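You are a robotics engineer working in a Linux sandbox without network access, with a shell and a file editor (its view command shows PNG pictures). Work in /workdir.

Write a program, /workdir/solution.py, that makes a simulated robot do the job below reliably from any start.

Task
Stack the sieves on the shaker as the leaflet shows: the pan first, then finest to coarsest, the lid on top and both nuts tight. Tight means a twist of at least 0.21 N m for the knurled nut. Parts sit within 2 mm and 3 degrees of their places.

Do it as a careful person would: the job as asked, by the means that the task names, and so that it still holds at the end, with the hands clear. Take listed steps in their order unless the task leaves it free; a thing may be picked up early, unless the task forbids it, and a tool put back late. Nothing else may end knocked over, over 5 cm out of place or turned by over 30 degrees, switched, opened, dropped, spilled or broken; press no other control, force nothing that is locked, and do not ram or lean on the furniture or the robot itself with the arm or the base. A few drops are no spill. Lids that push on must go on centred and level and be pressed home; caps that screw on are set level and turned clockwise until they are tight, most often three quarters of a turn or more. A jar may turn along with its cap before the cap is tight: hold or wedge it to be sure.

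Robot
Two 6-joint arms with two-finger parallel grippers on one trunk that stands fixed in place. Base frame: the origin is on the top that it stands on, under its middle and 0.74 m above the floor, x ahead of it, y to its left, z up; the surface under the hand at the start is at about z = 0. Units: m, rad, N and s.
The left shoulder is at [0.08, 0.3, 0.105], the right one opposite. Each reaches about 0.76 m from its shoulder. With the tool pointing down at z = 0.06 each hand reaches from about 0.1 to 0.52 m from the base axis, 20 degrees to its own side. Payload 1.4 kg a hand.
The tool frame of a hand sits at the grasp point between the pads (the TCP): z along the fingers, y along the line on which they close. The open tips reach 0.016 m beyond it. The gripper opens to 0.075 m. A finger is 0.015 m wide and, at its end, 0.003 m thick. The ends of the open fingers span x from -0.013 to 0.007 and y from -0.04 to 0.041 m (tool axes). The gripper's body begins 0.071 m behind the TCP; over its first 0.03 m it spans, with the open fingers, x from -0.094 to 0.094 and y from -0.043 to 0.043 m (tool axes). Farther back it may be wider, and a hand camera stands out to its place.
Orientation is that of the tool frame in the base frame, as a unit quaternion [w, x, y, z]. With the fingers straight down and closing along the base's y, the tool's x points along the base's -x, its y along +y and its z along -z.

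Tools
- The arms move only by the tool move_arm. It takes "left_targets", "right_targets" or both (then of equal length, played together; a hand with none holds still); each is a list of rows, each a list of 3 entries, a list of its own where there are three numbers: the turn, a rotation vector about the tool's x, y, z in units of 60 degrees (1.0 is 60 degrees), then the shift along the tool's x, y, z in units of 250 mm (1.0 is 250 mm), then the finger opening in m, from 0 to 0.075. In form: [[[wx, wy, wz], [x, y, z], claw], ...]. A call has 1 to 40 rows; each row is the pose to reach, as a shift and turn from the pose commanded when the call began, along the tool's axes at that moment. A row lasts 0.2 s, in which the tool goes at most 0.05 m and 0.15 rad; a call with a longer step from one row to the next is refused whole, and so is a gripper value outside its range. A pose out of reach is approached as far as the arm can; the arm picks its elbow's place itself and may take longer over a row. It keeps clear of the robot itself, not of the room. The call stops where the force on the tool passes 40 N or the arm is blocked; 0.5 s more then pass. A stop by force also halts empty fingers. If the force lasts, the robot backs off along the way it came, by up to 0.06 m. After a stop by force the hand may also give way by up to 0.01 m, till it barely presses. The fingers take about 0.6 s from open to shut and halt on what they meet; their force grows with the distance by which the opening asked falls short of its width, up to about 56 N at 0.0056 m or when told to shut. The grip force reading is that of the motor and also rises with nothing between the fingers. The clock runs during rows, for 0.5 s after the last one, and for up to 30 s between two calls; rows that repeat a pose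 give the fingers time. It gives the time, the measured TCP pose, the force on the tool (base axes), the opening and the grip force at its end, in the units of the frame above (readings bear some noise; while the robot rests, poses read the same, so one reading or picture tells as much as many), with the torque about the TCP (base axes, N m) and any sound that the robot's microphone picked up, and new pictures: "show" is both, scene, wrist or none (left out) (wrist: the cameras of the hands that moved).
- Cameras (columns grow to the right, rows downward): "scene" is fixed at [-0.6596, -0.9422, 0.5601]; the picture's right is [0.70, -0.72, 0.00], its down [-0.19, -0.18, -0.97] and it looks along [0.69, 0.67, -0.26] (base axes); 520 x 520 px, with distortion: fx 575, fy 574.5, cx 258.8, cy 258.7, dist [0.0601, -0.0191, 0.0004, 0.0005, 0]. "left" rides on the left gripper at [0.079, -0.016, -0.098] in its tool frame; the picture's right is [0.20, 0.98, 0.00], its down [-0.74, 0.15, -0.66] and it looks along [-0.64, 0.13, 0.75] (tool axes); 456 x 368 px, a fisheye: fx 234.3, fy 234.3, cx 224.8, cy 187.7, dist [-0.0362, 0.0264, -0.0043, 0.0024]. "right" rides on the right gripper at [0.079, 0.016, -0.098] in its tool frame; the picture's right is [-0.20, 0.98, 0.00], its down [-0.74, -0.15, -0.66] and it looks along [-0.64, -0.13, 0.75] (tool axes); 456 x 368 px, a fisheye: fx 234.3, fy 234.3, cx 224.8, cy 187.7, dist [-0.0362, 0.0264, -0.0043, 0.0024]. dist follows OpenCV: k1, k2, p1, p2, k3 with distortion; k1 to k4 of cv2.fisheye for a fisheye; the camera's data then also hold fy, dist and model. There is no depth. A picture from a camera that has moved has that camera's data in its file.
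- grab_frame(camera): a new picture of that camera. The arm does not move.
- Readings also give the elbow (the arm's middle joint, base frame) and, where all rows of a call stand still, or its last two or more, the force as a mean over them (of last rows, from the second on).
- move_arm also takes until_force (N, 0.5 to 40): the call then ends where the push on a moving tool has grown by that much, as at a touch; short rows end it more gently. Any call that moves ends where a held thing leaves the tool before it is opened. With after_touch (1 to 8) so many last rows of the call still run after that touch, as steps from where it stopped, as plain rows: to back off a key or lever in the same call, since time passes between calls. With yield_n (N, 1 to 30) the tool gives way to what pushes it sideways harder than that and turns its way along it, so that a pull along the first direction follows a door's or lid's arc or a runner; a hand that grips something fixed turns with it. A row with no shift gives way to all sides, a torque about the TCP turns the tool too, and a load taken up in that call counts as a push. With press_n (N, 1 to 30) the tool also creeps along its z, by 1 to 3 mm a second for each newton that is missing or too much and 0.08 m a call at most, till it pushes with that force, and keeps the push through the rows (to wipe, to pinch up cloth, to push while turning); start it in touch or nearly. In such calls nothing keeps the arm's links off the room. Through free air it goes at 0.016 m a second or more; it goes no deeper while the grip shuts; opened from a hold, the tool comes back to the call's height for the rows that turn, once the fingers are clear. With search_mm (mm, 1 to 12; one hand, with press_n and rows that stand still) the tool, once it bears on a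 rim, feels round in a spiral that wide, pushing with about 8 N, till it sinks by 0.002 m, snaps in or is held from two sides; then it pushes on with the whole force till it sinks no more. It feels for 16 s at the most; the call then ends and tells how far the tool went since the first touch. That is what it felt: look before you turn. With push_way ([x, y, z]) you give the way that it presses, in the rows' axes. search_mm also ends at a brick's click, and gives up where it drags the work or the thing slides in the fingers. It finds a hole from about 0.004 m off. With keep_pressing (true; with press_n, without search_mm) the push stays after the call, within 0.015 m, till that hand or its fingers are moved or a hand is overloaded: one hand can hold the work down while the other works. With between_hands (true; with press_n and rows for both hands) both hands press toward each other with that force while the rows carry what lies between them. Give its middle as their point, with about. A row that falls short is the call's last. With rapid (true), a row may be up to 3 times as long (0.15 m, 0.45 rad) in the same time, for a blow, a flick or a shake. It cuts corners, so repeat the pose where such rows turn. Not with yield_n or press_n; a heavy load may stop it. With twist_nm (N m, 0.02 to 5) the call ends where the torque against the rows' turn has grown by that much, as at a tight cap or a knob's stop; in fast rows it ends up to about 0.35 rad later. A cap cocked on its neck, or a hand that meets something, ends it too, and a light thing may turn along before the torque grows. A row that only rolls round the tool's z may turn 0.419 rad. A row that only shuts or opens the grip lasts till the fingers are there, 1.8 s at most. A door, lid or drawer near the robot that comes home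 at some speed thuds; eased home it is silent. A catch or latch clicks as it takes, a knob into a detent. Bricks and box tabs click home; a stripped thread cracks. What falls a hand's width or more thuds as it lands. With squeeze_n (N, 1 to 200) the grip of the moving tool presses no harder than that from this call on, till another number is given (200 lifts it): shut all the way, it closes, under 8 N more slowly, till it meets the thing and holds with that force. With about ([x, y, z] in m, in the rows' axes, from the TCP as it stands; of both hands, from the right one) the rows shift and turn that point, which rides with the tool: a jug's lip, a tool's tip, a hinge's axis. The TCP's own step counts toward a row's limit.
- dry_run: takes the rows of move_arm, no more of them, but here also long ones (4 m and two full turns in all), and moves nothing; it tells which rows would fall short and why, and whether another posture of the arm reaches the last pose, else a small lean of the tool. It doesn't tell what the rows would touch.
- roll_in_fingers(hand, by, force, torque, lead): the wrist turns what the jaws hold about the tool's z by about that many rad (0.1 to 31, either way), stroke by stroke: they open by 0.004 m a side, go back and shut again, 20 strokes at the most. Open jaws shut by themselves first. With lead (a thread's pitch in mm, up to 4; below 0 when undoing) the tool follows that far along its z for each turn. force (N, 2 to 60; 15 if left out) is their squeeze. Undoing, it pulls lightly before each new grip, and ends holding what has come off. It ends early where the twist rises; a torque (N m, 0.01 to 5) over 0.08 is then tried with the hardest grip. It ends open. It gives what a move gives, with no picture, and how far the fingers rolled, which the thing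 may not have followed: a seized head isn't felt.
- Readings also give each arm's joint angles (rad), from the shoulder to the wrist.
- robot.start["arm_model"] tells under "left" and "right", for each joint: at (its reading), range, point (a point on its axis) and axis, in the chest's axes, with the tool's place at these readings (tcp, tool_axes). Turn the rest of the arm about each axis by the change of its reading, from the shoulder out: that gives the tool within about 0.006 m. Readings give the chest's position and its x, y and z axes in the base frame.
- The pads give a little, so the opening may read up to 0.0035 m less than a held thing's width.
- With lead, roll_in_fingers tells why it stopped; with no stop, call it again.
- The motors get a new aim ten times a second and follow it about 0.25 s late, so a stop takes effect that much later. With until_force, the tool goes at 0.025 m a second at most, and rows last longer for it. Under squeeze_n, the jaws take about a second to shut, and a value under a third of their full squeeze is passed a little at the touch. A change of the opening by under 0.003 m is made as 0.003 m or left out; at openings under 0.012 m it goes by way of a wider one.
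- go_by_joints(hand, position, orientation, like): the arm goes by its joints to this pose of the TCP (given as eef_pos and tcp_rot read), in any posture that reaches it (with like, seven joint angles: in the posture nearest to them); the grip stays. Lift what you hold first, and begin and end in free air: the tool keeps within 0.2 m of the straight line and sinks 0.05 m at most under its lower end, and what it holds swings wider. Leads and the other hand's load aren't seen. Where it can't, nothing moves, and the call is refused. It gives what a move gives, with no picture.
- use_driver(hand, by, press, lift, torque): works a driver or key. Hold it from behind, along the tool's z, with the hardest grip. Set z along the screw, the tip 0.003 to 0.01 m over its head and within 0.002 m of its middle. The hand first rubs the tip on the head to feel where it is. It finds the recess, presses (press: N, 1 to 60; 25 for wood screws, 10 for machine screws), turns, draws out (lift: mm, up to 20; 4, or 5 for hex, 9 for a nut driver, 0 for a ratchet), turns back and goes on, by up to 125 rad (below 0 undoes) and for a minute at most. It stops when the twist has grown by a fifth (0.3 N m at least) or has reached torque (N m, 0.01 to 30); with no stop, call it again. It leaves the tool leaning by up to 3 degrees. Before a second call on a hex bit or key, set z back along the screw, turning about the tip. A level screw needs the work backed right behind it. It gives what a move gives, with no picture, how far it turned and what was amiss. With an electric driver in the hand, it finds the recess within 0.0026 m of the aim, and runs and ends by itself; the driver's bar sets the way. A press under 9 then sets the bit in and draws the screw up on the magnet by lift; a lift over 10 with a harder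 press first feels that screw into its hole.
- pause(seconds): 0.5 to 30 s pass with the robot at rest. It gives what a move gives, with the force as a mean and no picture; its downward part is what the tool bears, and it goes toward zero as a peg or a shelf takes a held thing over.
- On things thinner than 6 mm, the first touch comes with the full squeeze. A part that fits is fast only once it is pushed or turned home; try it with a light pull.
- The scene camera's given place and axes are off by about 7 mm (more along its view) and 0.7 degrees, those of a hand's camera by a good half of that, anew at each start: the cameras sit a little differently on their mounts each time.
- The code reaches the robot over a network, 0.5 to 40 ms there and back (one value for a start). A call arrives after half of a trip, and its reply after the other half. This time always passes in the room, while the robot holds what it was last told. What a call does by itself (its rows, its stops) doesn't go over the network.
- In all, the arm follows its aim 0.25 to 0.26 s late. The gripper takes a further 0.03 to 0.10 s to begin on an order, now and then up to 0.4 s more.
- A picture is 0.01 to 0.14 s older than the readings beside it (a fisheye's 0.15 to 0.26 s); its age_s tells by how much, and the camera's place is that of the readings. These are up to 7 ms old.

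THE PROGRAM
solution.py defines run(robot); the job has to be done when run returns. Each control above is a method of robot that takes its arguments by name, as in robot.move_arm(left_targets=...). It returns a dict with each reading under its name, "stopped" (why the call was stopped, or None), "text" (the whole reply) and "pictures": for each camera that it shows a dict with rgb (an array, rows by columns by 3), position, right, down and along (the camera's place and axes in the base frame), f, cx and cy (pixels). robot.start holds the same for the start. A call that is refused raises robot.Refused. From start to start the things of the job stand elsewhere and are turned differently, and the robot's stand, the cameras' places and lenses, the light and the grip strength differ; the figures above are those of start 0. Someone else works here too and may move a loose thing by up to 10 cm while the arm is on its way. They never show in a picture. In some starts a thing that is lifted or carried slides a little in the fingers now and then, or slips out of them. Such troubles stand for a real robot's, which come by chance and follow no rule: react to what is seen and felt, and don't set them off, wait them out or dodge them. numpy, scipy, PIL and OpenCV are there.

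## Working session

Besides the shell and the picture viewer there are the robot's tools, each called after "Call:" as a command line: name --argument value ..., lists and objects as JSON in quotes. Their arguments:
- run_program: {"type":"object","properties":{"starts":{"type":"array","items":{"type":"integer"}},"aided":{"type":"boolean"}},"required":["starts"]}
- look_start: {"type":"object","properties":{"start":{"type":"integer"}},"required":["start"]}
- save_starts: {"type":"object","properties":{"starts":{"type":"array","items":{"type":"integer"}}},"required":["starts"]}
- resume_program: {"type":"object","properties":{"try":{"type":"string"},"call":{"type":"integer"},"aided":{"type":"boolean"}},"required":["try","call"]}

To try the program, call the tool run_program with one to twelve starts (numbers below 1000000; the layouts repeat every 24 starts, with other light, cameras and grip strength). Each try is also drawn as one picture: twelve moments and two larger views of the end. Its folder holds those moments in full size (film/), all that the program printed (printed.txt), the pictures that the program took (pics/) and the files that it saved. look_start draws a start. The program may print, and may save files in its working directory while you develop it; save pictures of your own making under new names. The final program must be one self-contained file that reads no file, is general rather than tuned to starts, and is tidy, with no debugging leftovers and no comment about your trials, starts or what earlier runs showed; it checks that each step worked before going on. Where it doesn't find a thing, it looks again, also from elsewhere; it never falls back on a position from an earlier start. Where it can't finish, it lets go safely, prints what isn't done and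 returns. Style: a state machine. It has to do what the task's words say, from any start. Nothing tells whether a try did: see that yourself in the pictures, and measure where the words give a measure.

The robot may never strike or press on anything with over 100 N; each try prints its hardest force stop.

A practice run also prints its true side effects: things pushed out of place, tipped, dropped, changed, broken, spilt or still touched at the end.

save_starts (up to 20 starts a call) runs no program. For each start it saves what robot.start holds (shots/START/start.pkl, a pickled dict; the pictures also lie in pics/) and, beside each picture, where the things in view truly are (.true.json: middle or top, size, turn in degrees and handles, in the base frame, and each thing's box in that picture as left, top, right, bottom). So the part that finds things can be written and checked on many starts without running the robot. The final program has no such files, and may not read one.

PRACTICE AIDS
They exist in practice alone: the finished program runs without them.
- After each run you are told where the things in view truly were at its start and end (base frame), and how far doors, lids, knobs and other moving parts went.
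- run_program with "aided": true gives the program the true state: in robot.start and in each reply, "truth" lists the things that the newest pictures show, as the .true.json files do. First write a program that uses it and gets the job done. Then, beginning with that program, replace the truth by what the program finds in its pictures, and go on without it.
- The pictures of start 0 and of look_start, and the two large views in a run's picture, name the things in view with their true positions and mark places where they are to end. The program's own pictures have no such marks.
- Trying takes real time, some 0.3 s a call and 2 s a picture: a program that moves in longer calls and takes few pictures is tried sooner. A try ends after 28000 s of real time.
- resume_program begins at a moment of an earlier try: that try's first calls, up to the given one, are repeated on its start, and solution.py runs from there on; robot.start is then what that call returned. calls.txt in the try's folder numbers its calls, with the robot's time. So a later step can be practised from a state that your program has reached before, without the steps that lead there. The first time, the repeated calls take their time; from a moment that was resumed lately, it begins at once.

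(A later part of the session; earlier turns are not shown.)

```bash
cd /workdir; cat dev/src/40_space.py dev/src/50_arm.py dev/src/60_plans.py
```

```text
# ------------------------------------------------------------------ keeping clear

FINGER_BALLS = np.array(  # x, y from the pad, z, radius
    [(x, 0.001, 0.012, 0.004) for x in (-0.009, 0.003)]
    + [(x, 0.002, 0.001, 0.006) for x in (-0.013, 0.002)]
    + [(x, 0.004, -0.014, 0.008) for x in (-0.022, -0.011, 0.001)]
    + [(x, 0.008, -0.032, 0.011) for x in (-0.040, -0.021, -0.002)]
    + [(x, 0.012, -0.055, 0.014) for x in (-0.070, -0.048, -0.026, -0.005)])
BODY_BALLS = np.array(
    [(x, y, -0.081, 0.017) for x in (-0.078, -0.054, -0.030, -0.006) for y in (-0.028, 0, 0.028)]
    + [(-0.044, 0, z, 0.04) for z in (-0.11, -0.14, -0.17)]
    + [(x, 0, -0.105 - (0.08 - x) * 0.3, 0.012) for x in (0.01, 0.03, 0.05)])
LINK_BALLS = (np.array([(0, 0, z, 0.04) for z in np.linspace(0.05, UPPER_ARM, 5)]),
              np.array([(x, 0, FOREARM[1], 0.037) for x in np.linspace(0, FOREARM[0], 6)]),
              np.array([(0, 0, -0.037, 0.04)]))
# Upright cylinders (x, y, radius, bottom, top) round the mast and the arms' bases: as they are, and as the robot shuns them.
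BODY = [(-0.01, 0, 0.06, 0, 1)] + [(0.06, y * sign, 0.045, 0, top) for sign in (1, -1)
                                   for y, top in ((0.3, 0.14), (0.24, 0.005), (0.36, 0.005))]
SHUNNED = [(0.011, 0, 0.04, 0, 0.085)] + [(0.06, y * sign, radius, 0, top) for sign in (1, -1)
                                          for y, radius, top in ((0.3, 0.072, 0.112), (0.216, 0.042, 0.055), (0.384, 0.042, 0.055))]


def post_gap(posts, points):
    """The distance of points from the nearest of some upright cylinders."""
    x, y, z = np.moveaxis(points.astype(np.float32), -1, 0)
    near = np.full_like(x, 9)
    for px, py, radius, bottom, top in np.float32(posts):
        aside, above = np.hypot(x - px, y - py) - radius, np.maximum(z - top, bottom - z)
        inside = np.minimum(np.maximum(aside, above), 0)
        near = np.minimum(near, np.hypot(np.maximum(aside, 0), np.maximum(above, 0)) + inside)
    return near


def hand_balls(side, opening):
    finger = FINGER_BALLS + [0, opening / 2, 0, 0]
    camera = [*camera_mount(side)[:3, 3] + [0.002, 0, -0.003], 0.019]
    return np.vstack([finger, finger * [1, -1, 1, 1], BODY_BALLS, camera])


def arm_balls(side, q):
    """A coarse cover of a whole arm in the base frame."""
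    sets = LINK_BALLS + (np.array([(-0.02, 0, -0.03, 0.06), (-0.02, 0, -0.11, 0.08), (0.08, 0, -0.1, 0.03)]),)
    return np.vstack([np.c_[carry(frame, balls[:, :3]), balls[:, 3]] for frame, balls in zip(link_frames(side, q), sets)])


def part_balls(name):
    if name in NUTS:
        return np.array([[0, 0, 0.009, 0.014]])
    angles = np.arange(24) * np.pi / 12
    levels = (0.008,) if name == 'lid' else (0.008, 0.026)
    balls = [(0.045 * np.cos(a), 0.045 * np.sin(a), z, 0.008) for a in angles for z in levels]
    if name == 'lid':
        balls += [(x, 0, 0.014, 0.013) for x in (-ROD_Y, ROD_Y)]
    return np.array(balls)


class Space:
    """What one arm has to keep clear of, given the poses of the things and the other arm's joints."""

    def __init__(self, world, side, poses, other_joints=None, floor=0.04):
        self.world, self.side = world, side
        self.floor = floor  # things may have been moved, so the arms travel above them all
        self.shaker = poses.get('shaker')
        self.posts = list(BODY)
        for name, pose in poses.items():
            for x, y, radius, bottom, top in solids(name):
                foot = carry(pose, [(x, y, 0)])[0]
                slant = radius * np.sin(lean_of(pose))
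                self.posts.append((foot[0], foot[1], radius, foot[2] + bottom - slant, foot[2] + top + slant))
        joints = world.joints[other(side)] if other_joints is None else other_joints
        self.other = arm_balls(other(side), joints) + [0, 0, 0, 0.02]
        # Nothing is known of the room beyond the parts, so the arm stays inside a fence round them.
        self.fence_rows = np.linspace(-0.8, 0.8, 81)
        self.fence_x = np.max([np.full(81, 0.51)] + [x + 0.085 - (np.abs(self.fence_rows - y) - 0.1).clip(0)
                                                     for x, y in world.sites], 0)
        self.fence_y = 0.5 if self.shaker is None else max(self.shaker[1, 3] + 0.66, 0.45)

    def gap(self, centres, radii):
        """Least clearance of balls (..., n, 3) from the surroundings."""
        x, y, z = np.moveaxis(centres.astype(np.float32), -1, 0)
        ahead = np.interp(y, self.fence_rows, self.fence_x) + 0.35 * z - x
        near = np.min([self.fence_y - y, 0.94 * ahead, z - self.floor, post_gap(self.posts, centres)], 0)
        if self.shaker is not None:
            local = carry(inverse(self.shaker), centres)
            for half_x, half_y, top in ((PLATE_X, PLATE_Y, PLATE_TOP), (0.069, 0.096, 0.03)):
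                out = np.stack([np.abs(local[..., 0]) - half_x, np.abs(local[..., 1]) - half_y, z - top], -1)
                near = np.minimum(near, length(np.maximum(out, 0)) + np.minimum(out.max(-1), 0))
        for bx, by, bz, radius in self.other:
            near = np.minimum(near, np.sqrt((x - bx) ** 2 + (y - by) ** 2 + (z - bz) ** 2) - radius)
        return (near - radii).min(-1)

    def clearance(self, tools, opening, load=None):
        """Least clearance at each tool pose; -1 where the arm cannot take it. load is (name, pose in the tool)."""
        q = self.world.joints_for(self.side, tools)
        able = joint_room(q) > 0.04
        result = np.full(len(tools), -1.0)
        if not able.any():
            return result
        frames = link_frames(self.side, q[able])
        links = [carry(frame, balls[:, :3]) for frame, balls in zip(frames, LINK_BALLS)]
        balls = hand_balls(self.side, opening)
        body = (post_gap(SHUNNED, carry(frames[-1], balls[:, :3])) - balls[:, 3]).min(1)
        if load is not None:
            held = part_balls(load[0])
            balls = np.vstack([balls, np.c_[carry(load[1], held[:, :3]), held[:, 3]]])
        own = (length(carry(frames[-1], balls[:, :3])[:, :, None] - links[0][:, None]) - balls[:, 3, None]).min((1, 2)) - 0.046
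        radii = np.concatenate([balls[:, 3], LINK_BALLS[1][:, 3], LINK_BALLS[2][:, 3]])
        room = self.gap(np.concatenate([carry(tools[able], balls[:, :3])] + links[1:], 1), radii)
        result[able] = np.min([body, own, room], 0)
        return result

    def route(self, start, goal, opening, load=None):
        """Stances on a short way from start to goal with as much clearance as can be had, or None."""
        rng = np.random.default_rng(0)
        ends = np.array([start, goal])
        ends_free = self.clearance(stance_pose(ends), opening, load)

        def advance(origin, aim):
            """The farthest stance on the straight way to the aim that can be got to; near the ends less room will do."""
            stances = np.linspace(origin, aim, int(stride(origin, aim) / 0.008) + 2)
            need = np.minimum((ends_free.clip(0) - 0.002 + 0.2 * stride(stances[:, None], ends)).min(1), margin)
            if ends_free[0] < 0:
                need[stride(stances, start) < 0.03] = ends_free[0] - 0.002
            blocked = np.flatnonzero(self.clearance(stance_pose(stances[1:]), opening, load) < need[1:])
            return aim if not len(blocked) else stances[blocked[0] - 1] if blocked[0] > 1 else origin

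        def grow(tree, aim):
            branch = min(tree, key=lambda stances: stride(stances[-1], aim))
            tree.append(branch + [advance(branch[-1], aim)])
            return tree[-1][-1]

        for margin in (0.025, 0.014, 0.005):
            if advance(start, goal) is goal:
                return ends
            trees = [[start]], [[goal]]
            for round_ in range(300):
                aim = start + rng.uniform(-0.2, 1.2, 5).clip(0, 1) * (goal - start)
                aim += rng.normal(0, (0.08, 0.08, 0.06, 0.35, 0.06 if load else 0.2)) * min(0.4 + round_ / 60, 1.6)
                tip = grow(trees[round_ % 2], aim)
                if grow(trees[1 - round_ % 2], tip) is tip:
                    return shortened(trees[0][-1] + trees[1][-1][::-1], lambda a, b: advance(a, b) is b)
        return None


def stride(first, second):
    """The distance between stances."""
    return length((first - second) * (1, 1, 1, 0.12, 0.15))


def shortened(stances, is_free):
    """A route with its corners cut, first from the one end and then from the other."""
    for _ in range(2):
        points = [stances[0]] + [point for a, b in zip(stances, stances[1:]) for point in np.linspace(a, b, 5)[1:]]
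        stances, here = points[:1], 0
        while here < len(points) - 1:
            here = next(k for k in range(len(points) - 1, here, -1) if k == here + 1 or is_free(points[here], points[k]))
            stances.append(points[here])
        stances.reverse()
    return np.array(stances)


# ------------------------------------------------------------------ moving a soft arm

STIFFNESS = np.array([80, 80, 80, 10, 10, 10])  # of the joints, N m per rad
DROOP = np.radians([0, 0.1, 0.18, 0.15, 0, 0.07])  # how far the joints of a bare arm rest from their command
SHAKE = np.array([1, 1, -1, 1, -1, 1])  # joints shaken with these signs keep the hand nearly still


class Setback(Exception):
    """A step did not go as planned; the state machine decides how to go on."""


def read_joints(reply, side):
    angles, sign = reply[side + '_joint angles'], SIDES[side]
    return np.array([-sign * angles[0], angles[1], angles[3], angles[4], sign * (angles[5] - np.pi / 2), sign * angles[6]])


def read_pose(reply, side):
    pose = shift(reply[side + '_eef_pos'])
    pose[:3, :3] = Rotation.from_quat(np.roll(reply[side + '_tcp_rot'], -1)).as_matrix()
    return pose


class Arm:
    """Moves one arm to true tool poses, making up for the friction and the sag of its joints."""

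    def __init__(self, robot, world, side):
        self.robot, self.world, self.side = robot, world, side
        self.reply = robot.start
        self.opening = 0.075
        self.squeeze = 200
        self.droop = DROOP
        self.weight, self.weight_at = 0.0, np.zeros(3)  # of the load, and where in the tool frame it hangs
        self.command = self.joints  # joint angles that the motors aim at
        self.anchored = False  # whether that is known exactly

    @property
    def joints(self):
        return self.world.joints[self.side]

    @property
    def tool(self):
        return self.world.tool(self.side)

    @property
    def gap(self):
        return self.reply[self.side + '_finger_gap']

    @property
    def stick(self):
        """How far each joint trails its command through friction."""
        return np.radians([0.45, 0.9 + 0.65 * np.sin(self.joints[1]), 1.15, 1.1, 0.8, 0.75])

    def sag(self, q):
        """How far each joint gives way to gravity."""
        heights = carry(forward(self.side, q + 1e-6 * np.eye(7, 6, -1)), [self.weight_at])[:, 0, 2]
        return self.droop - self.weight * (heights[1:] - heights[0]) / 1e-6 / STIFFNESS

    def take_in(self, reply):
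        self.reply = reply
        for side in SIDES:
            self.world.arm_moved(side, read_joints(reply, side))

    def anchor(self):
        """Make the motors aim at a known pose, at which the arm stays as it is."""
        self.command, self.anchored = self.joints - self.sag(self.joints), False
        pose = forward(self.side, self.command)
        with suppress(self.robot.Refused):
            self.take_in(self.robot.go_by_joints(
                hand=self.side, position=pose[:3, 3].tolist(), like=list(self.reply[self.side + '_joint angles']),
                orientation=np.roll(Rotation.from_matrix(pose[:3, :3]).as_quat(), 1).tolist()))
            self.anchored = True

    def play(self, commands, **options):
        """Send joint commands, one for each row; returns why the arm stopped, or None."""
        if not np.isfinite(commands).all():
            raise Setback('a pose is out of reach')
        steps = [self.command]
        for command in np.clip(commands, JOINT_LOW + 0.003, JOINT_HIGH - 0.003):
            step = step_between(forward(self.side, steps[-1]), forward(self.side, command))
            count = int(max(length(step[:3]) / 0.046, length(step[3:]) / 0.14)) + 1
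            steps.extend(np.linspace(steps[-1], command, count + 1)[1:])
        for first in range(1, len(steps), 40):
            chunk = np.array(steps[first:first + 40])
            moves = inverse(forward(self.side, self.command)) @ forward(self.side, chunk)
            rows = [[(step[3:] / (np.pi / 3)).tolist(), (step[:3] / 0.25).tolist(), float(self.opening)]
                    for step in step_between(np.eye(4), moves)]
            self.take_in(self.robot.move_arm(**{self.side + '_targets': rows}, squeeze_n=self.squeeze, **options))
            self.command = chunk[-1]
            if self.reply['stopped']:
                self.command, self.anchored = backward(self.side, read_pose(self.reply, self.side)), False
                return self.reply['stopped']
            if 'out of reach' in self.reply['text']:
                self.command, self.anchored = self.joints, False
                raise Setback('the arm fell short')
        return None

    def grip(self, opening, squeeze=200):
        self.opening, self.squeeze = opening, squeeze
        self.play([self.command])

    def follow(self, tools, speed=0.15, rest=2, **options):
        """Pass through closely spaced tool poses, leading each joint by its friction."""
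        path = np.vstack([self.joints, self.world.joints_for(self.side, tools)[1:]])
        if not np.isfinite(path).all():
            raise Setback('a pose is out of reach')
        poses = forward(self.side, path)
        steps = step_between(poses[:-1], poses[1:])
        way = np.r_[0, np.cumsum(np.maximum(length(steps[:, :3]), 0.25 * length(steps[:, 3:])) + 1e-9)]
        pace = np.minimum(1, 0.4 * np.arange(1, int(way[-1] / (0.2 * speed)) + 4))
        pace = np.minimum(pace, pace[::-1])
        marks = np.cumsum(pace) / pace.sum() * way[-1]
        stick, last, commands = self.stick, self.joints, []
        lead = np.clip((self.command + self.sag(last) - last) / stick, -1, 1)
        for q in np.stack([np.interp(marks, way, column) for column in path.T], 1):
            lead, last = np.clip(lead + 4 * (q - last) / stick, -1, 1), q
            commands.append(q + 0.8 * lead * stick - self.sag(q))
        return self.play(commands + commands[-1:] * rest, **options)

    def sweep(self, tools, speed):
        """Follow tool poses through free air."""
        if self.follow(tools, speed):
            raise Setback(self.reply['stopped'])
        miss = step_between(self.tool, tools[-1])
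        if length(miss[:3]) > 0.03 or length(miss[3:]) > 0.15:
            self.anchored = False
            raise Setback('the arm did not get where it was sent')

    def move(self, tool, speed=0.08):
        self.sweep(blend(self.tool, tool, 12), speed)

    def travel(self, stances):
        self.droop = DROOP
        self.sweep(stance_pose(np.vstack([np.linspace(a, b, 20) for a, b in zip(stances, stances[1:])])), 0.15)
        if not self.anchored:
            self.anchor()

    def ease(self, tools, swings=9, force=1.6):
        """Creep through tool poses, shaking the joints free of their friction, and let the shake die away."""
        path = self.world.joints_for(self.side, np.reshape(tools, (-1, 4, 4)))
        sizes = np.r_[np.full(len(path) - 1, 1.3), np.linspace(force if len(path) == 1 else 1.3, 0.65, swings)]
        centres = np.vstack([path] + [path[-1]] * (swings - 1)) - self.sag(path[-1])
        commands = centres + (sizes * (-1) ** np.arange(len(sizes)))[:, None] * SHAKE * self.stick
        if self.play(np.vstack([np.repeat(commands, 2, 0), centres[-1], centres[-1]])):
            raise Setback(self.reply['stopped'])
        return self.joints - path[-1]

    def settle(self, tool, tries=1):
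        """Come to rest at a pose in free air, and learn how the joints droop there."""
        for _ in range(tries):
            self.droop = np.clip(self.droop + 0.8 * self.ease(tool), -0.04, 0.04)
            miss = step_between(self.tool, tool)
            if length(miss[:2]) < 0.001 and abs(miss[2]) < 0.002:
                break

    def unload(self, tool):
        """Stay at a pose, and let what is under the held part take over its weight and a little more."""
        self.weight = -0.5
        self.ease(tool, 4, 1.3)

    def shoulder_angle(self, pose, depth):
        """The turn of the shoulder that lowers a pose by this much."""
        shoulder = link_frames(self.side, self.joints)[0]
        return depth / np.cross(pose[:3, 3] - shoulder[:3, 3], shoulder[:3, Y])[Z]

    def dipped(self, pose, depth):
        shoulder = link_frames(self.side, self.joints)[0]
        return shoulder @ turn(Y, self.shoulder_angle(pose, depth)) @ inverse(shoulder) @ pose

    def dip(self, depth):
        """Lower the hand by the shoulder alone, while friction holds the other joints still."""
        step = np.eye(6)[1] * (self.shoulder_angle(self.tool, depth) + self.stick[1])
        if self.play(self.command + np.outer((0.4, 0.6, 0.8, 1, 1), step)):
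            raise Setback(self.reply['stopped'])


# ------------------------------------------------------------------ how to hold a part

HEADINGS = np.arange(72) * np.pi / 36 - np.pi
LIFT = 0.07  # height over its grasp from which a part on the table is approached, and to which it is raised
HOVER = 0.006  # height over the mouth of its seat at which a part is lined up
ROOMY, CRAMPED = 0.55, 0.25  # ease of a plan that is taken at once, and of one that is not taken at all


@dataclass
class Handling:
    tilts: tuple  # of the fingers; the best comes first
    walls: tuple  # on which side of the part's middle the fingers may close
    opening: float  # of the fingers as they come down
    release: float  # of the fingers as they leave
    width: float  # what the fingers read with the part between them
    squeeze: float
    weight: float
    entry: float  # height over its seat at which the part begins to be guided
    front: float  # how far in front of its seat the straight way in begins


RING_HANDLING = Handling((0.62, 0.78, 0.47, 0.3, 0.1, -0.2), (1, -1), 0.028, 0.018, 0.0026, 200, 1.6, 0.007, 0.07)
LID_HANDLING = Handling((0.72, 0.84, 0.6, 0.45, 0.2, -0.1), (0,), 0.045, 0.045, 0.0251, 200, 3.1, 0.038, 0.05)
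NUT_HANDLING = Handling((0.6, 0.7, 0.47, 0.3, 0.1, -0.2), (0,), 0.048, 0.045, 0.027, 30, 0.5, 0.0145, 0.03)


def handling(name):
    return NUT_HANDLING if name in NUTS else LID_HANDLING if name == 'lid' else RING_HANDLING


def grasp_pose(name, tilt, wall):
    """The tool in the frame of a part, at heading 0: rings are held by the wall, the lid by its knob."""
    if name in RINGS:
        return stance_pose([-0.002 - 0.003 * tilt, wall * 0.050, 0.0305, 0, tilt])
    height, pad = (0.028, (0, 0, 0.008)) if name == 'lid' else (0.0115, (0.001, 0, 0.010))
    return stance_pose([0, 0, height, 0, tilt]) @ shift(-np.array(pad))


def holding(pose, heading, grasp):
    """The tool pose(s) for a grasp of a part at this pose."""
    return pose @ turn(Z, heading - yaw_of(pose)) @ grasp


def seat_in_shaker(name, rod=0):
    if name in RINGS:
        return rise(PAN_SEAT + RING_PITCH * RINGS.index(name))
    return rise(LID_SEAT) @ turn(Z, np.pi / 2) if name == 'lid' else shift([0, rod * ROD_Y, THREAD_START])


def way_in(name):
    """Offsets from its seat, in the shaker's axes, through which a part comes in."""
    how = handling(name)
    return np.array([(-how.front, 0, how.entry + 0.021), (0, 0, how.entry + 0.021), (0, 0, how.entry + HOVER)])


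def way_up(pose):
    """Offsets through which a part is approached and raised, on the table or on the shaker."""
    return np.outer((0, 0.03, LIFT) if pose[2, 3] < 0.03 else (0.012, 0.025, 0.04), UP)


@dataclass
class Plan:
    name: str
    side: str
    grasp: np.ndarray
    heading: float  # of the hand as it takes the part
    place_heading: float
    ease: float  # 1 with ample clearance and room in the joints, 0 with none
    rod: int = 0  # the rod that a nut goes on
    spot: np.ndarray = None  # where on the table the part is put down on the way, to be taken anew


class Planner:
    """Weighs all grasps of one part; idle holds the joints of each arm while the other one works."""

    def __init__(self, world, name, idle, ignore=()):
        self.world, self.name, self.how = world, name, handling(name)
        self.things = world.standing([name, *ignore])
        self.grasps = [(side, tilt, wall) for side in SIDES for tilt in self.how.tilts for wall in self.how.walls]
        self.spaces = {side: Space(world, side, self.things, idle[other(side)], floor=-1) for side in SIDES}

    def ease(self, side, tools, opening):
        """The least ease along ways of tool poses (way, step, 4, 4)."""
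        room = joint_room(self.world.joints_for(side, tools)).min(1)
        ease = np.minimum(room / 0.3, 1)
        able = ease > 0.15
        if able.any():
            clear = self.spaces[side].clearance(tools[able].reshape(-1, 4, 4), opening)
            ease[able] = np.minimum(ease[able], clear.reshape(able.sum(), -1).min(1) / 0.025)
        return ease

    def rate(self, pose, offsets):
        """The ease of each grasp at each heading, for a part at this pose."""
        return np.array([self.ease(side, shift(offsets) @ holding(pose, HEADINGS, grasp_pose(self.name, tilt, wall))[:, None],
                                   self.how.opening) for side, tilt, wall in self.grasps])

    def rate_seat(self, rod):
        shaker = self.things['shaker']
        offsets = np.vstack([way_in(self.name), (0, 0, 0.014), (0, 0, 0.04)]) @ shaker[:3, :3].T
        return self.rate(shaker @ seat_in_shaker(self.name, rod), offsets)

    def pair(self, take, put):
        """For each turn of the part on the way: the best merit, its ease, and its grasp and heading."""
        count = len(HEADINGS)
        smooth_take, smooth_put = (sum(np.roll(ease.clip(0), k, 1) for k in range(-4, 5)) / 9 for ease in (take, put))
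        turned = (np.arange(count)[:, None] + np.arange(count)) % count
        ease = np.minimum(take[:, :, None], put[:, turned])
        odd_tilt = np.array([abs(tilt - self.how.tilts[0]) for _, tilt, _ in self.grasps])
        merit = ease + 0.15 * (smooth_take[:, :, None] + smooth_put[:, turned]) - 0.4 * odd_tilt[:, None, None]
        merit = np.where(ease > CRAMPED, merit, ease - 1).reshape(-1, count)
        best = merit.argmax(0)
        return merit[best, np.arange(count)], ease.reshape(-1, count)[best, np.arange(count)], *np.divmod(best, count)

    def plan(self, pairing, turn_by, **where):
        _, ease, grasp, heading = (column[turn_by] for column in pairing)
        side, tilt, wall = self.grasps[grasp]
        return Plan(self.name, side, grasp_pose(self.name, tilt, wall), HEADINGS[heading],
                    HEADINGS[(heading + turn_by) % len(HEADINGS)], ease, **where)

    def free_spots(self, near):
        """Bare places in the middle of the table, nearest first."""
        spots = grid(np.arange(0.14, 0.43, 0.04), np.arange(-0.4, 0.41, 0.04))
        spots = spots[np.abs(spots[:, 1] - self.things['shaker'][1, 3]) < 0.45]
        radius = ROD_Y + BUSH_R if self.name == 'lid' else footprint(self.name)
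        space = Space(self.world, 'left', self.things, floor=-1)
        space.other = []
        spots = spots[space.gap(np.c_[spots, np.full(len(spots), 0.02)][:, None], radius) > 0.03]
        return spots[np.argsort(length(spots - near))]

    def best(self, rods=(0,)):
        """The best way to get the part to its seat, or else to a spot from where it can get there; None if there is none."""
        pose, shaker = self.world.pose(self.name), self.things['shaker']
        count = len(HEADINGS)
        left_to_turn = wrap(yaw_of(shaker @ seat_in_shaker('lid')) - yaw_of(pose) - (HEADINGS + np.pi), np.pi)
        wrong_turn = 9 * (np.abs(left_to_turn) > np.pi / count) * (self.name == 'lid')
        take, seats, plans = self.rate(pose, way_up(pose)), {rod: self.rate_seat(rod) for rod in rods}, []
        for rod, seat in seats.items():
            pairing = self.pair(take, seat)
            turn_by = (pairing[0] - wrong_turn).argmax()
            plans.append((pairing[0][turn_by] + 0.25, self.plan(pairing, turn_by, rod=rod)))
        middle = (pose[:2, 3] + shaker[:2, 3]) / 2
        for spot in self.free_spots(middle)[:40] if max(plan.ease for _, plan in plans) < ROOMY else ():
            there = shift([*spot, 0])
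            rating = self.rate(there, way_up(there))
            first, second = self.pair(take, rating), self.pair(rating, np.max(list(seats.values()), 0))
            merit = np.minimum(first[0][:, None], second[0]) - wrong_turn[(np.arange(count)[:, None] + np.arange(count)) % count]
            turn_by, then_by = np.unravel_index((merit + 0.01 * (first[0][:, None] + second[0])).argmax(), merit.shape)
            plan = self.plan(first, turn_by, spot=spot)
            plan.ease = min(plan.ease, second[1][then_by])
            plans.append((merit[turn_by, then_by], plan))
            if plan.ease > 0.8:
                break
        plan = max(plans, key=lambda entry: entry[0])[1]
        return plan if plan.ease > CRAMPED else None

    def aside(self, held):
        """A plan to put down the part that is held by another plan; None if there is no room."""
        for spot in self.free_spots(self.world.pose(self.name)[:2, 3]):
            there = shift([*spot, 0])
            ease = self.ease(held.side, shift(way_up(there)) @ holding(there, HEADINGS, held.grasp)[:, None], self.how.opening)
            if ease.max() > ROOMY:
                best = (ease - 0.1 * np.abs(HEADINGS - bearing(held.side, spot))).argmax()
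                return Plan(self.name, held.side, held.grasp, held.heading, HEADINGS[best], ease[best], spot=spot)
        return None

    def strokes(self):
        """The longest clockwise stroke with which a hand can turn a nut on its rod; None if there is none."""
        rating = self.rate(self.world.pose(self.name), np.outer((-0.006, 0.03), UP))
        odd_tilt = np.array([abs(tilt - self.how.tilts[0]) for _, tilt, _ in self.grasps])
        for steps in range(18, 5, -2):
            ease = np.min([np.roll(rating, k, 1) for k in range(steps + 1)], 0)
            smooth = np.mean([np.roll(ease.clip(0), k, 1) for k in range(-3, 4)], 0)
            merit = np.where(ease > 0.5, ease + smooth - 0.4 * odd_tilt[:, None], -1)
            grasp, first = np.unravel_index(merit.argmax(), merit.shape)
            if merit[grasp, first] > 0:
                side, tilt, _ = self.grasps[grasp]
                pose = stance_pose([0, 0, 0.011, 0, tilt]) @ shift([0.001, 0, -0.008])
                return Plan(self.name, side, pose, HEADINGS[first], HEADINGS[first] - steps * np.pi / 36, ease[grasp, first])
        return None
```

```bash
cd /workdir; cat dev/src/32_view.py dev/src/45_eyes.py
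```

```text
# ------------------------------------------------------------------ fitting edges in a picture

FAINT = 0.025  # relative change of brightness per pixel at which an edge counts half


@dataclass
class Fit:
    pose: np.ndarray  # in the camera frame
    weight: np.ndarray  # its information matrix
    middle: np.ndarray  # of the edges that show
    score: float  # the share of these edges that were found
    extent: float  # their length in pixels
    surprise: float  # squared Mahalanobis distance from the expected pose

    @property
    def merit(self):
        return self.score - 0.004 * self.surprise


class View:
    """One fisheye picture of a hand camera."""

    def __init__(self, picture, gains, blur):
        self.focal = np.array([picture['f'], picture.get('fy', picture['f'])])
        self.centre = np.array([picture['cx'], picture['cy']])
        self.dist = picture['dist']
        self.rgb = cv2.GaussianBlur(picture['rgb'].astype(np.float32) * np.float32(gains), (0, 0), blur)
        red, green, blue = np.moveaxis(self.rgb, 2, 0)
        self.planes = np.dstack([self.rgb.mean(2), red - green, green - blue])
        self.all_pixels = np.dstack(np.mgrid[:red.shape[0], :red.shape[1]][::-1])
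        self.valid = length((self.all_pixels - self.centre) / self.focal) < 1.01
        self.valid[:3] = self.valid[-3:] = self.valid[:, :3] = self.valid[:, -3:] = False
        self.blockers = {}  # name: pose in the camera frame
        self.slopes = {}

    def bend(self, angle):
        square = angle * angle
        k1, k2, k3, k4 = self.dist
        return 1 + square * (k1 + square * (k2 + square * (k3 + square * k4)))

    def pixels(self, points):
        aside = np.hypot(points[..., 0], points[..., 1]) + 1e-9
        angle = np.arctan2(aside, points[..., 2])
        return self.centre + self.focal * points[..., :2] * (angle * self.bend(angle) / aside)[..., None]

    def rays(self, pixels):
        offset = (pixels - self.centre) / self.focal
        angle = bent = length(offset) + 1e-9
        for _ in range(6):
            angle = bent / self.bend(angle)
        return np.concatenate([offset * (np.sin(angle) / bent)[..., None], np.cos(angle)[..., None]], -1)

    def cells(self, pixels):
        rows, columns = self.valid.shape
        return (np.clip(pixels[..., 1] + 0.5, 0, rows - 1).astype(int), np.clip(pixels[..., 0] + 0.5, 0, columns - 1).astype(int))

    def mask_hand(self, mount, gap):
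        mask = np.zeros(self.valid.shape, np.uint8)
        for hull in hand_hulls(gap):
            cv2.fillConvexPoly(mask, cv2.convexHull(self.pixels(carry(inverse(mount), hull)).round().astype(np.int32)), 1)
        self.valid &= cv2.dilate(mask, cv2.getStructuringElement(cv2.MORPH_ELLIPSE, (7, 7))) == 0

    def mask_balls(self, centres, radii):
        mask = np.zeros(self.valid.shape, np.uint8)
        for pixel, centre, radius in zip(self.pixels(centres), centres, radii):
            if centre[2] > 0:
                cv2.circle(mask, tuple(pixel.astype(int).tolist()), int(self.focal[0] * radius / length(centre)), 1, -1)
        self.valid &= mask == 0

    def colours(self, points):
        """Brightness, and red minus green and green minus blue as shares of it, at points of the camera frame."""
        planes = self.planes[self.cells(self.pixels(points))]
        return np.concatenate([planes[..., :1], planes[..., 1:] / (planes[..., :1] + 1)], -1)

    def colours_on(self, name, pose, points):
        """The colours at those points of a thing's frame that show."""
        points = carry(pose, points)
        return self.colours(points[self.shows(points, name)])

    def shows(self, points, but=None):
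        """Which points of the camera frame lie in the picture, hidden by neither the hand nor another thing."""
        free = self.valid[self.cells(self.pixels(points))]
        for name, pose in self.blockers.items():
            if name != but and free.any():
                into = inverse(pose)
                free &= unhidden(carry(into, points), into[:3, 3], solids(name))
        return free

    def project(self, edges, pose):
        """Pixels, normals (towards the inside) and pixel lengths of edge samples at the pose(s)."""
        pixels, ahead, inside = (self.pixels(carry(pose, edges[:, 0] + 0.01 * way))
                                 for way in (0, edges[:, 1], 0.01 * edges[:, 2]))
        along = (ahead - pixels) * 100
        stretch = length(along) + 1e-9
        normals = along[..., ::-1] * [1, -1] / stretch[..., None]
        normals *= np.where((normals * (inside - pixels)).sum(-1) < 0, -1, 1)[..., None]
        return pixels, normals, stretch

    def motion(self, edges, pose, normals):
        """How far each sample moves along its normal for a step of the pose."""
        points = carry(pose, edges[:, 0])
        moved = self.pixels(points + 1e-6 * np.eye(3)[:, None]) - self.pixels(points)
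        by_shift = (moved * normals).sum(-1).T / 1e-6
        return np.c_[by_shift, np.cross(points - pose[:3, 3], by_shift)]

    @staticmethod
    def response(slope, edges):
        tinted = slope * edges[:, 3]
        return np.where(edges[:, 2].any(1), tinted.sum(-1).clip(0), length(tinted))

    def match(self, edges, poses, blur):
        """A quick score of how well the edges fit at each of many poses."""
        if blur not in self.slopes:
            soft = cv2.GaussianBlur(self.planes, (0, 0), blur)
            scale = np.hypot(1, blur) / 8 / (soft[..., :1] + 20)
            self.slopes[blur] = [cv2.Sobel(soft, -1, 1 - k, k) * scale for k in (0, 1)]
        scores = []
        for batch in np.array_split(poses, len(poses) // 1000 + 1):
            pixels, normals, stretch = self.project(edges, batch)
            cells = self.cells(pixels)
            right, down = (slope[cells] for slope in self.slopes[blur])
            across = self.response(right * normals[..., :1] + down * normals[..., 1:], edges) ** 2
            astray = length((down * normals[..., :1] - right * normals[..., 1:]) * edges[:, 3]) ** 2
            each = np.where(self.valid[cells], across / (across + 6 * astray + FAINT ** 2), 0.25)
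            scores.append((each * stretch).sum(1) / (stretch.sum(1) + 1e-9))
        return np.concatenate(scores)

    def offsets(self, edges, pixels, normals, reach):
        """For each sample the way along its normal to the likeliest edge, and the trust in it."""
        half = int(np.ceil(5 * reach)) + 2
        way = np.arange(-half, half + 1)[:, None] * 0.5
        along = normals[:, ::-1] * [1, -1]
        profile = sum(cv2.remap(self.planes, np.float32(pixels + way[..., None] * normals + side * along), None,
                                cv2.INTER_LINEAR, borderMode=cv2.BORDER_REPLICATE) for side in (-1.2, 0, 1.2)) / 3
        strength = self.response((profile[2:] - profile[:-2]) / (profile[..., :1].mean(0) + 20), edges)
        before, here, after = strength[:-2], strength[1:-1], strength[2:]
        peak = (here > before) & (here >= after)
        place = way[2:-2] + 0.25 * peak * (before - after) / np.minimum(before - 2 * here + after, -1e-9)
        trust = peak * here ** 2 / (here ** 2 + FAINT ** 2) * np.exp(-0.5 * (place / reach) ** 2)
        best = (trust * here ** 0.3).argmax(0), np.arange(len(edges))
        return place[best], trust[best]

    def visible(self, name, pose, edges=None):
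        edges = thing_edges(name, inverse(pose)[:3, 3]) if edges is None else edges
        return edges[self.shows(carry(pose, edges[:, 0]), name)]

    def share(self, name, pose):
        """How much of a thing's edges the picture would show."""
        edges = thing_edges(name, inverse(pose)[:3, 3])
        stretch = length(edges[:, 1])
        return stretch @ self.shows(carry(pose, edges[:, 0]), name) / (stretch.sum() + 1e-9)

    def refine(self, name, pose, expected, cov, edges=None):
        stiffness = np.linalg.inv(cov + 1e-9 * np.eye(6))
        for reach in (2.5, 1.8, 1.3, 1.0, 0.8, 0.8):
            seen = self.visible(name, pose, edges)
            if len(seen) < 8:
                return None
            pixels, normals, stretch = self.project(seen, pose)
            offset, trust = self.offsets(seen, pixels, normals, reach)
            motion = self.motion(seen, pose, normals)
            weighted = motion.T * trust * np.minimum(stretch / 3, 1) / (1.2 * reach) ** 2
            weight, pull = weighted @ motion, weighted @ offset
            alone = nudge(pose, np.linalg.solve(weight + np.diag([400] * 3 + [25] * 3), pull))
            pose = nudge(pose, np.linalg.solve(weight + stiffness, pull - stiffness @ step_between(expected, pose)))
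        drift = step_between(expected, pose)
        return Fit(alone, weight, carry(pose, seen[:, 0]).mean(0), trust @ stretch / stretch.sum(), stretch.sum(),
                   drift @ stiffness @ drift)

    def fit(self, name, expected, cov, edges=None):
        """Find a thing near its expected pose in the camera frame; None if too little of it shows."""
        seen = self.visible(name, expected, edges)
        if len(seen) < 8:
            return None
        motion = self.motion(seen, expected, self.project(seen, expected)[1])
        root = np.linalg.cholesky(cov + 1e-9 * np.eye(6))
        _, spread, ways = np.linalg.svd(motion @ root / np.sqrt(len(seen)), full_matrices=False)
        starts = [expected]
        if spread[0] > 0.7:
            spread = spread[:4].clip(1e-6)
            pitch = 1.5
            while np.prod(2 * np.floor(3 * spread / pitch) + 1) > 4000:
                pitch *= 1.15
            tries = grid(*[np.arange(-int(3 * s / pitch), int(3 * s / pitch) + 1) * pitch / s for s in spread])
            tries = tries[length(tries) < 3.3]
            steps = tries @ ways[:4] @ root.T
            poses = shift(expected[:3, 3] + steps[:, :3])
            poses[:, :3, :3] = Rotation.from_rotvec(steps[:, 3:]).as_matrix() @ expected[:3, :3]
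            scores = self.match(seen[::len(seen) // 70 + 1], poses, 1.0 if pitch < 2 else 2.0) - 0.004 * length(tries) ** 2
            for _ in range(3):
                best = scores.argmax()
                if scores[best] > 0.15:
                    starts.append(poses[best])
                scores[length((tries - tries[best]) * spread) < 2.2 * pitch] = -1
        fits = [self.refine(name, start, expected, cov, edges) for start in starts]
        return max((fit for fit in fits if fit), key=lambda fit: fit.merit, default=None)


# ------------------------------------------------------------------ finding and following the things

TABLE_COLOUR = np.array([180.0, 155.0, 125.0])
GREY = np.array([0.13, 0.14])  # red minus green and green minus blue of a grey thing, as shares of its brightness
BAND_HUE = {'blue sieve': -2.06, 'green sieve': 2.55, 'yellow sieve': 1.32, 'red sieve': 0.0}
KINDS = {'shaker': ['shaker'], 'lid': ['lid'], 'ring': RINGS + UNNAMED, NUTS[0]: NUTS}
CIRCLE = turn(Z, np.arange(48) * np.pi / 24)[:, :3, 0]


def footprint(name):
    return {'lid': LID_R, 'shaker': 0.068}.get(name, NUT_R if name in NUTS else RING_R)


def is_brass(colours):
    return (colours[..., 1] > 0.2) & (colours[..., 1] < 0.5) & (colours[..., 2] > 0.36) & (colours[..., 0] > 50)


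def white_balance(picture):
    """Gains that give the table its usual colour."""
    pixels = picture['rgb'][:len(picture['rgb']) // 2].reshape(-1, 3).astype(float)
    red, green, blue = pixels.T
    table = pixels[(red > green) & (green > blue) & (blue < 0.9 * red) & (blue > 0.5 * red) & (red > 60)]
    return TABLE_COLOUR / np.median(table, 0) if len(table) > 2000 else np.ones(3)


def levelling_blur(picture):
    """The blur that makes a camera's pictures as soft as those of any other, judged by its strongest edges."""
    grey = picture['rgb'].astype(np.float32).mean(2)
    inside = length(grid(*map(np.arange, grey.shape)) - (picture['cy'], picture['cx'])).reshape(grey.shape) < 0.95 * picture['f']
    fine, coarse = (np.hypot(*np.gradient(cv2.GaussianBlur(grey, (0, 0), blur))) for blur in (0.6, 2.5))
    strong = inside & (coarse > np.percentile(coarse[inside], 98.5))
    ratio = np.median(cv2.dilate(fine, np.ones((3, 3)))[strong] / coarse[strong]) ** 2
    return np.sqrt(np.clip(0.52 - (6.58 - 0.69 * ratio) / (ratio - 1), 0.35 ** 2, 0.72 ** 2))


def ring_name(view, name, pose):
    """Which ring this is, by the colour of its wall; None if that does not show clearly."""
    eye = inverse(pose)[:3, 3]
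    angle, height = grid(np.arctan2(eye[1], eye[0]) + np.linspace(-0.8, 0.8, 33), np.linspace(0.014, 0.028, 5)).T
    wall = view.colours_on(name, pose, np.c_[RING_R * np.cos(angle), RING_R * np.sin(angle), height])
    around = view.colours_on(name, pose, 0.085 * CIRCLE)
    pixels_high = view.focal[0] * 0.024 * (length(eye[:2]) - RING_R) / length(eye - 0.02 * UP) ** 2
    if len(wall) < 60 or len(around) < 10 or pixels_high < 2.5:
        return None
    tint = wall[:, 1:] - GREY
    tint = np.median(tint[np.argsort(-length(tint))[:len(tint) // 3]], 0)
    for candidate, hue in BAND_HUE.items():
        if length(tint) > 0.25 and abs(wrap(np.arctan2(tint[1], tint[0]) - hue)) < 0.3:
            return candidate
    if length(tint) < 0.15 and pixels_high > 5:
        shade, warmth = np.percentile(wall[:, 0], 25) / np.percentile(around[:, 0], 70), np.median(wall[:, 2])
        if shade > 0.6 and warmth > 0.17:
            return 'pan'
        if shade < 0.56 and warmth < 0.155:
            return 'black sieve'
    return None


def is_convincing(view, name, fit):
    if fit is None or fit.score < (0.57 if name in NUTS else 0.7 if name == 'pan' else 0.62) or fit.surprise > 20:
        return False
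    if view.share(name, fit.pose) < (0.3 if name == 'shaker' else 0.5):
        return False
    if name not in NUTS:
        return True
    top, around = (view.colours(carry(fit.pose, points)) for points in (0.009 * CIRCLE + NUT_H * UP, 0.03 * CIRCLE))
    return is_brass(top).mean() > 0.7 and (np.abs(around[:, 2] - 0.22) < 0.08).mean() > 0.5


class Eyes:
    """Looks with the hand cameras and keeps the world up to date."""

    def __init__(self, robot, world):
        self.robot, self.world = robot, world
        pictures = robot.start['pictures']
        self.levels = {side: (white_balance(pictures[side]), levelling_blur(pictures[side])) for side in SIDES}
        self.mounted = set()  # the cameras whose place on the hand has been measured
        self.lost = set(PARTS + UNNAMED + ['shaker'])  # the things whose place is not known now
        self.fixed = {'shaker'}  # the things that nobody moves

    def look(self, side, gap, wanted=(), picture=None):
        """Follow the things in view and search for those that are gone or wanted; returns the fits by name."""
        world = self.world
        view = View(picture or self.robot.grab_frame(camera=side)['pictures'][side], *self.levels[side])
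        if side not in self.mounted and gap > 0.07:
            self.find_fingers(view, side, gap)
        held = [name for name, holder in world.holder.items() if holder[0] == side]
        view.mask_hand(world.mount(side), gap + 0.005 * (gap > 0.01 and bool(held)))
        balls = arm_balls(other(side), world.joints[other(side)])
        view.mask_balls(carry(inverse(world.camera(side)), balls[:, :3]), balls[:, 3])
        lost_before, fits = set(self.lost), {}
        poses = self.place_blockers(view, side)
        telling = {name: view.share(name, pose) ** 2 * footprint(name) / length(pose[:3, 3]) for name, pose in poses.items()}
        for name in sorted(poses, key=lambda n: (n not in held, -telling[n])):
            self.follow(view, side, name, fits)
        sought = (self.lost - lost_before) | (self.lost & set(wanted))
        for kind, names in KINDS.items():
            if sought & set(names):
                self.search(view, side, kind, fits)
        self.name_rings(view, side, fits)
        return fits

    def place_blockers(self, view, side):
        into = inverse(self.world.camera(side))
        view.blockers = {name: into @ self.world.pose(name) for name in sorted(self.world.known - self.lost)}
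        return view.blockers

    def is_loose(self, name):
        return name not in self.fixed and name not in self.world.holder

    def seen_from(self, side, name):
        return lambda state: inverse(self.world.camera(side, state)) @ self.world.pose(name, state)

    def take_in(self, name, pose_at, fit):
        """Pass a fit on to the filter; the smaller a thing is, the less its size in the picture tells of its distance."""
        distance, depth_share = length(fit.middle), 0.04 if name in NUTS else 0.006 if name == 'fingers' else 0.003
        lever = np.eye(6)
        lever[:3, 3:] = np.cross(np.eye(3), fit.pose[:3, 3] - fit.middle).T
        floor = np.diag([(0.0001 + 0.0005 * distance) ** 2] * 3 + [0.005 ** 2] * 3)
        floor[:3, :3] += depth_share ** 2 * np.outer(fit.middle, fit.middle)
        self.world.observe(pose_at, fit.pose, np.linalg.solve(np.eye(6) + fit.weight @ lever @ floor @ lever.T, fit.weight))

    def find_fingers(self, view, side, gap):
        def pose_at(state):
            return inverse(self.world.mount(side, state))

        fit = view.fit('fingers', *self.world.expect(pose_at), finger_edges(gap))
        if fit and fit.score > 0.75:
            self.take_in('fingers', pose_at, fit)
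            self.mounted.add(side)

    def follow(self, view, side, name, fits):
        expected, cov = self.world.expect(self.seen_from(side, name))
        size = view.focal[0] * footprint(name) / length(expected[:3, 3])
        share = view.share(name, expected)
        if share < (0.3 if self.is_loose(name) else 0.15) or size < (6 if name in NUTS else 20):
            return
        fit = view.fit(name, expected, cov)
        if fit and fit.score > (0.4 if name in self.world.holder else 0.5) and fit.surprise < 30 and fit.extent > 30:
            self.take_in(name, self.seen_from(side, name), fit)
            fits[name] = fit
        elif share > 0.55 and self.is_loose(name):
            self.lost.add(name)
        self.place_blockers(view, side)

    def is_free(self, places, kind):
        """Which places lie on the table, away from the robot and from the things whose place is known."""
        x, y = places.T
        free = (x > -0.02) & (x < 0.66) & (np.abs(y) < 0.8)
        taken = [(np.zeros(2), 0.05)] + [(arm_base(side)[:2], 0.045) for side in SIDES]
        taken += [(pose[:2, 3], footprint(name)) for name, pose in self.world.standing(self.lost).items()]
        for centre, radius in taken:
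            free &= length(places - centre) > radius + footprint(kind) - 0.012
        return free

    def scan(self, view, side, kind):
        """The likeliest poses (base frame) of a kind of thing on the table, best first."""
        camera, cov = self.world.expect(lambda state: self.world.camera(side, state))
        into, eye = inverse(camera), camera[:3, 3]
        height = {'shaker': PLATE_TOP, 'ring': 0.028}.get(kind, 0.012)
        doubt = min(int(np.sqrt(cov[3, 3] + cov[4, 4]) / 0.022), 2) * (kind not in NUTS)
        found = []
        for step, blur, closest, farthest in ((4, 2.5, 0, 6 * footprint(kind)), (2, 1.3, 6 * footprint(kind), 0.6)):
            rays = view.rays(view.all_pixels[::step, ::step].reshape(-1, 2)) @ camera[:3, :3].T
            reach = (height - eye[2]) / np.minimum(rays[:, 2], -1e-6)
            sight = (rays * reach[:, None])[(reach > closest) & (reach <= farthest)]
            sight = sight[self.is_free(eye[:2] + sight[:, :2], kind)]
            if kind in NUTS:
                sight = sight[is_brass(view.colours(sight @ camera[:3, :3]))]
            tiles = np.unique((sight[:, :2] / 0.07).round(), axis=0, return_inverse=True)[1].ravel()
            for tile in np.unique(tiles):
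                edges = thing_edges(kind, height * UP - sight[tiles == tile].mean(0))
                edges = edges[length(edges[:, 0, :2]) < 0.056] if kind == 'lid' else edges
                points = np.vstack([sight[tiles == tile] * (1 + 0.045 * k) for k in range(-doubt, doubt + 1)])
                poses = shift(eye + points - height * UP)
                scores = view.match(edges[::len(edges) // 50 + 1], into @ poses, blur)
                found += [(scores[k], poses[k], blur) for k in np.argsort(-scores)[:12] if scores[k] > 0.3]
        peaks = []
        for _, pose, blur in sorted(found, key=lambda entry: -entry[0]):
            if all(length(pose[:2, 3] - peak[:2, 3]) > 0.8 * footprint(kind) for peak in peaks):
                peaks.append(self.best_yaw(view, into, kind, pose, blur))
            if len(peaks) == {'ring': 9, 'shaker': 3, 'lid': 3}.get(kind, 6):
                break
        return peaks

    @staticmethod
    def best_yaw(view, into, kind, pose, blur):
        if kind not in ('lid', 'shaker'):
            return pose
        tries = []
        for yaw in np.arange(-1.57, 1.57, 0.07) if kind == 'lid' else np.arange(-0.3, 0.31, 0.03):
            poses = shift(grid((-0.003, 0, 0.003), (-0.003, 0, 0.003), (0,))) @ pose @ turn(Z, yaw)
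            scores = view.match(thing_edges(kind, inverse(into @ poses[4])[:3, 3]), into @ poses, blur)
            tries.append((scores.max(), poses[scores.argmax()]))
        return max(tries, key=lambda entry: entry[0])[1]

    def search(self, view, side, kind, fits):
        """Take up the things of a kind that stand where nothing was known to be."""
        world = self.world
        for pose in self.scan(view, side, kind):
            missing = [name for name in (UNNAMED if kind == 'ring' else KINDS[kind]) if name in self.lost]
            if not missing or not self.is_free(pose[None, :2, 3], kind)[0]:
                continue
            start = inverse(world.camera(side)) @ pose
            pose = shift(-pose[2, 3] * UP) @ pose
            expected, cov = world.expect(lambda state: inverse(world.camera(side, state)) @ pose)
            spread = (0.03, 0.03, *ON_TABLE, 0.1)
            axes = np.kron(np.eye(2), expected[:3, :3])
            cov += axes @ np.diag(np.square(spread)) @ axes.T
            name = missing[0]
            for looks in [name] + ['pan'] * (kind == 'ring' and 'pan' not in fits):
                fit = view.fit(looks, start, np.diag([(0.12 * footprint(kind)) ** 2] * 3 + [0.015 ** 2] * 3))
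                fit = fit and view.refine(looks, fit.pose, expected, cov)
                if is_convincing(view, looks, fit):
                    break
            else:
                continue
            world.put(name, pose, spread)
            self.take_in(name, self.seen_from(side, name), fit)
            world.sites.append(world.pose(name)[:2, 3])
            self.lost.discard(name)
            self.place_blockers(view, side)
            fits[name] = fit

    def name_rings(self, view, side, fits):
        """Name the rings on the table by their colours; the newest sight of a ring counts."""
        for old in [name for name in fits if name in KINDS['ring'] and self.is_loose(name)]:
            new = ring_name(view, old, view.blockers[old])
            if new and new not in fits and self.is_loose(new):
                self.world.rename(old, new)
                self.lost = self.lost - {new} | {old}
                fits[new] = fits.pop(old)
                self.place_blockers(view, side)
        for name in self.lost & set(UNNAMED):
            self.world.forget(name)
```

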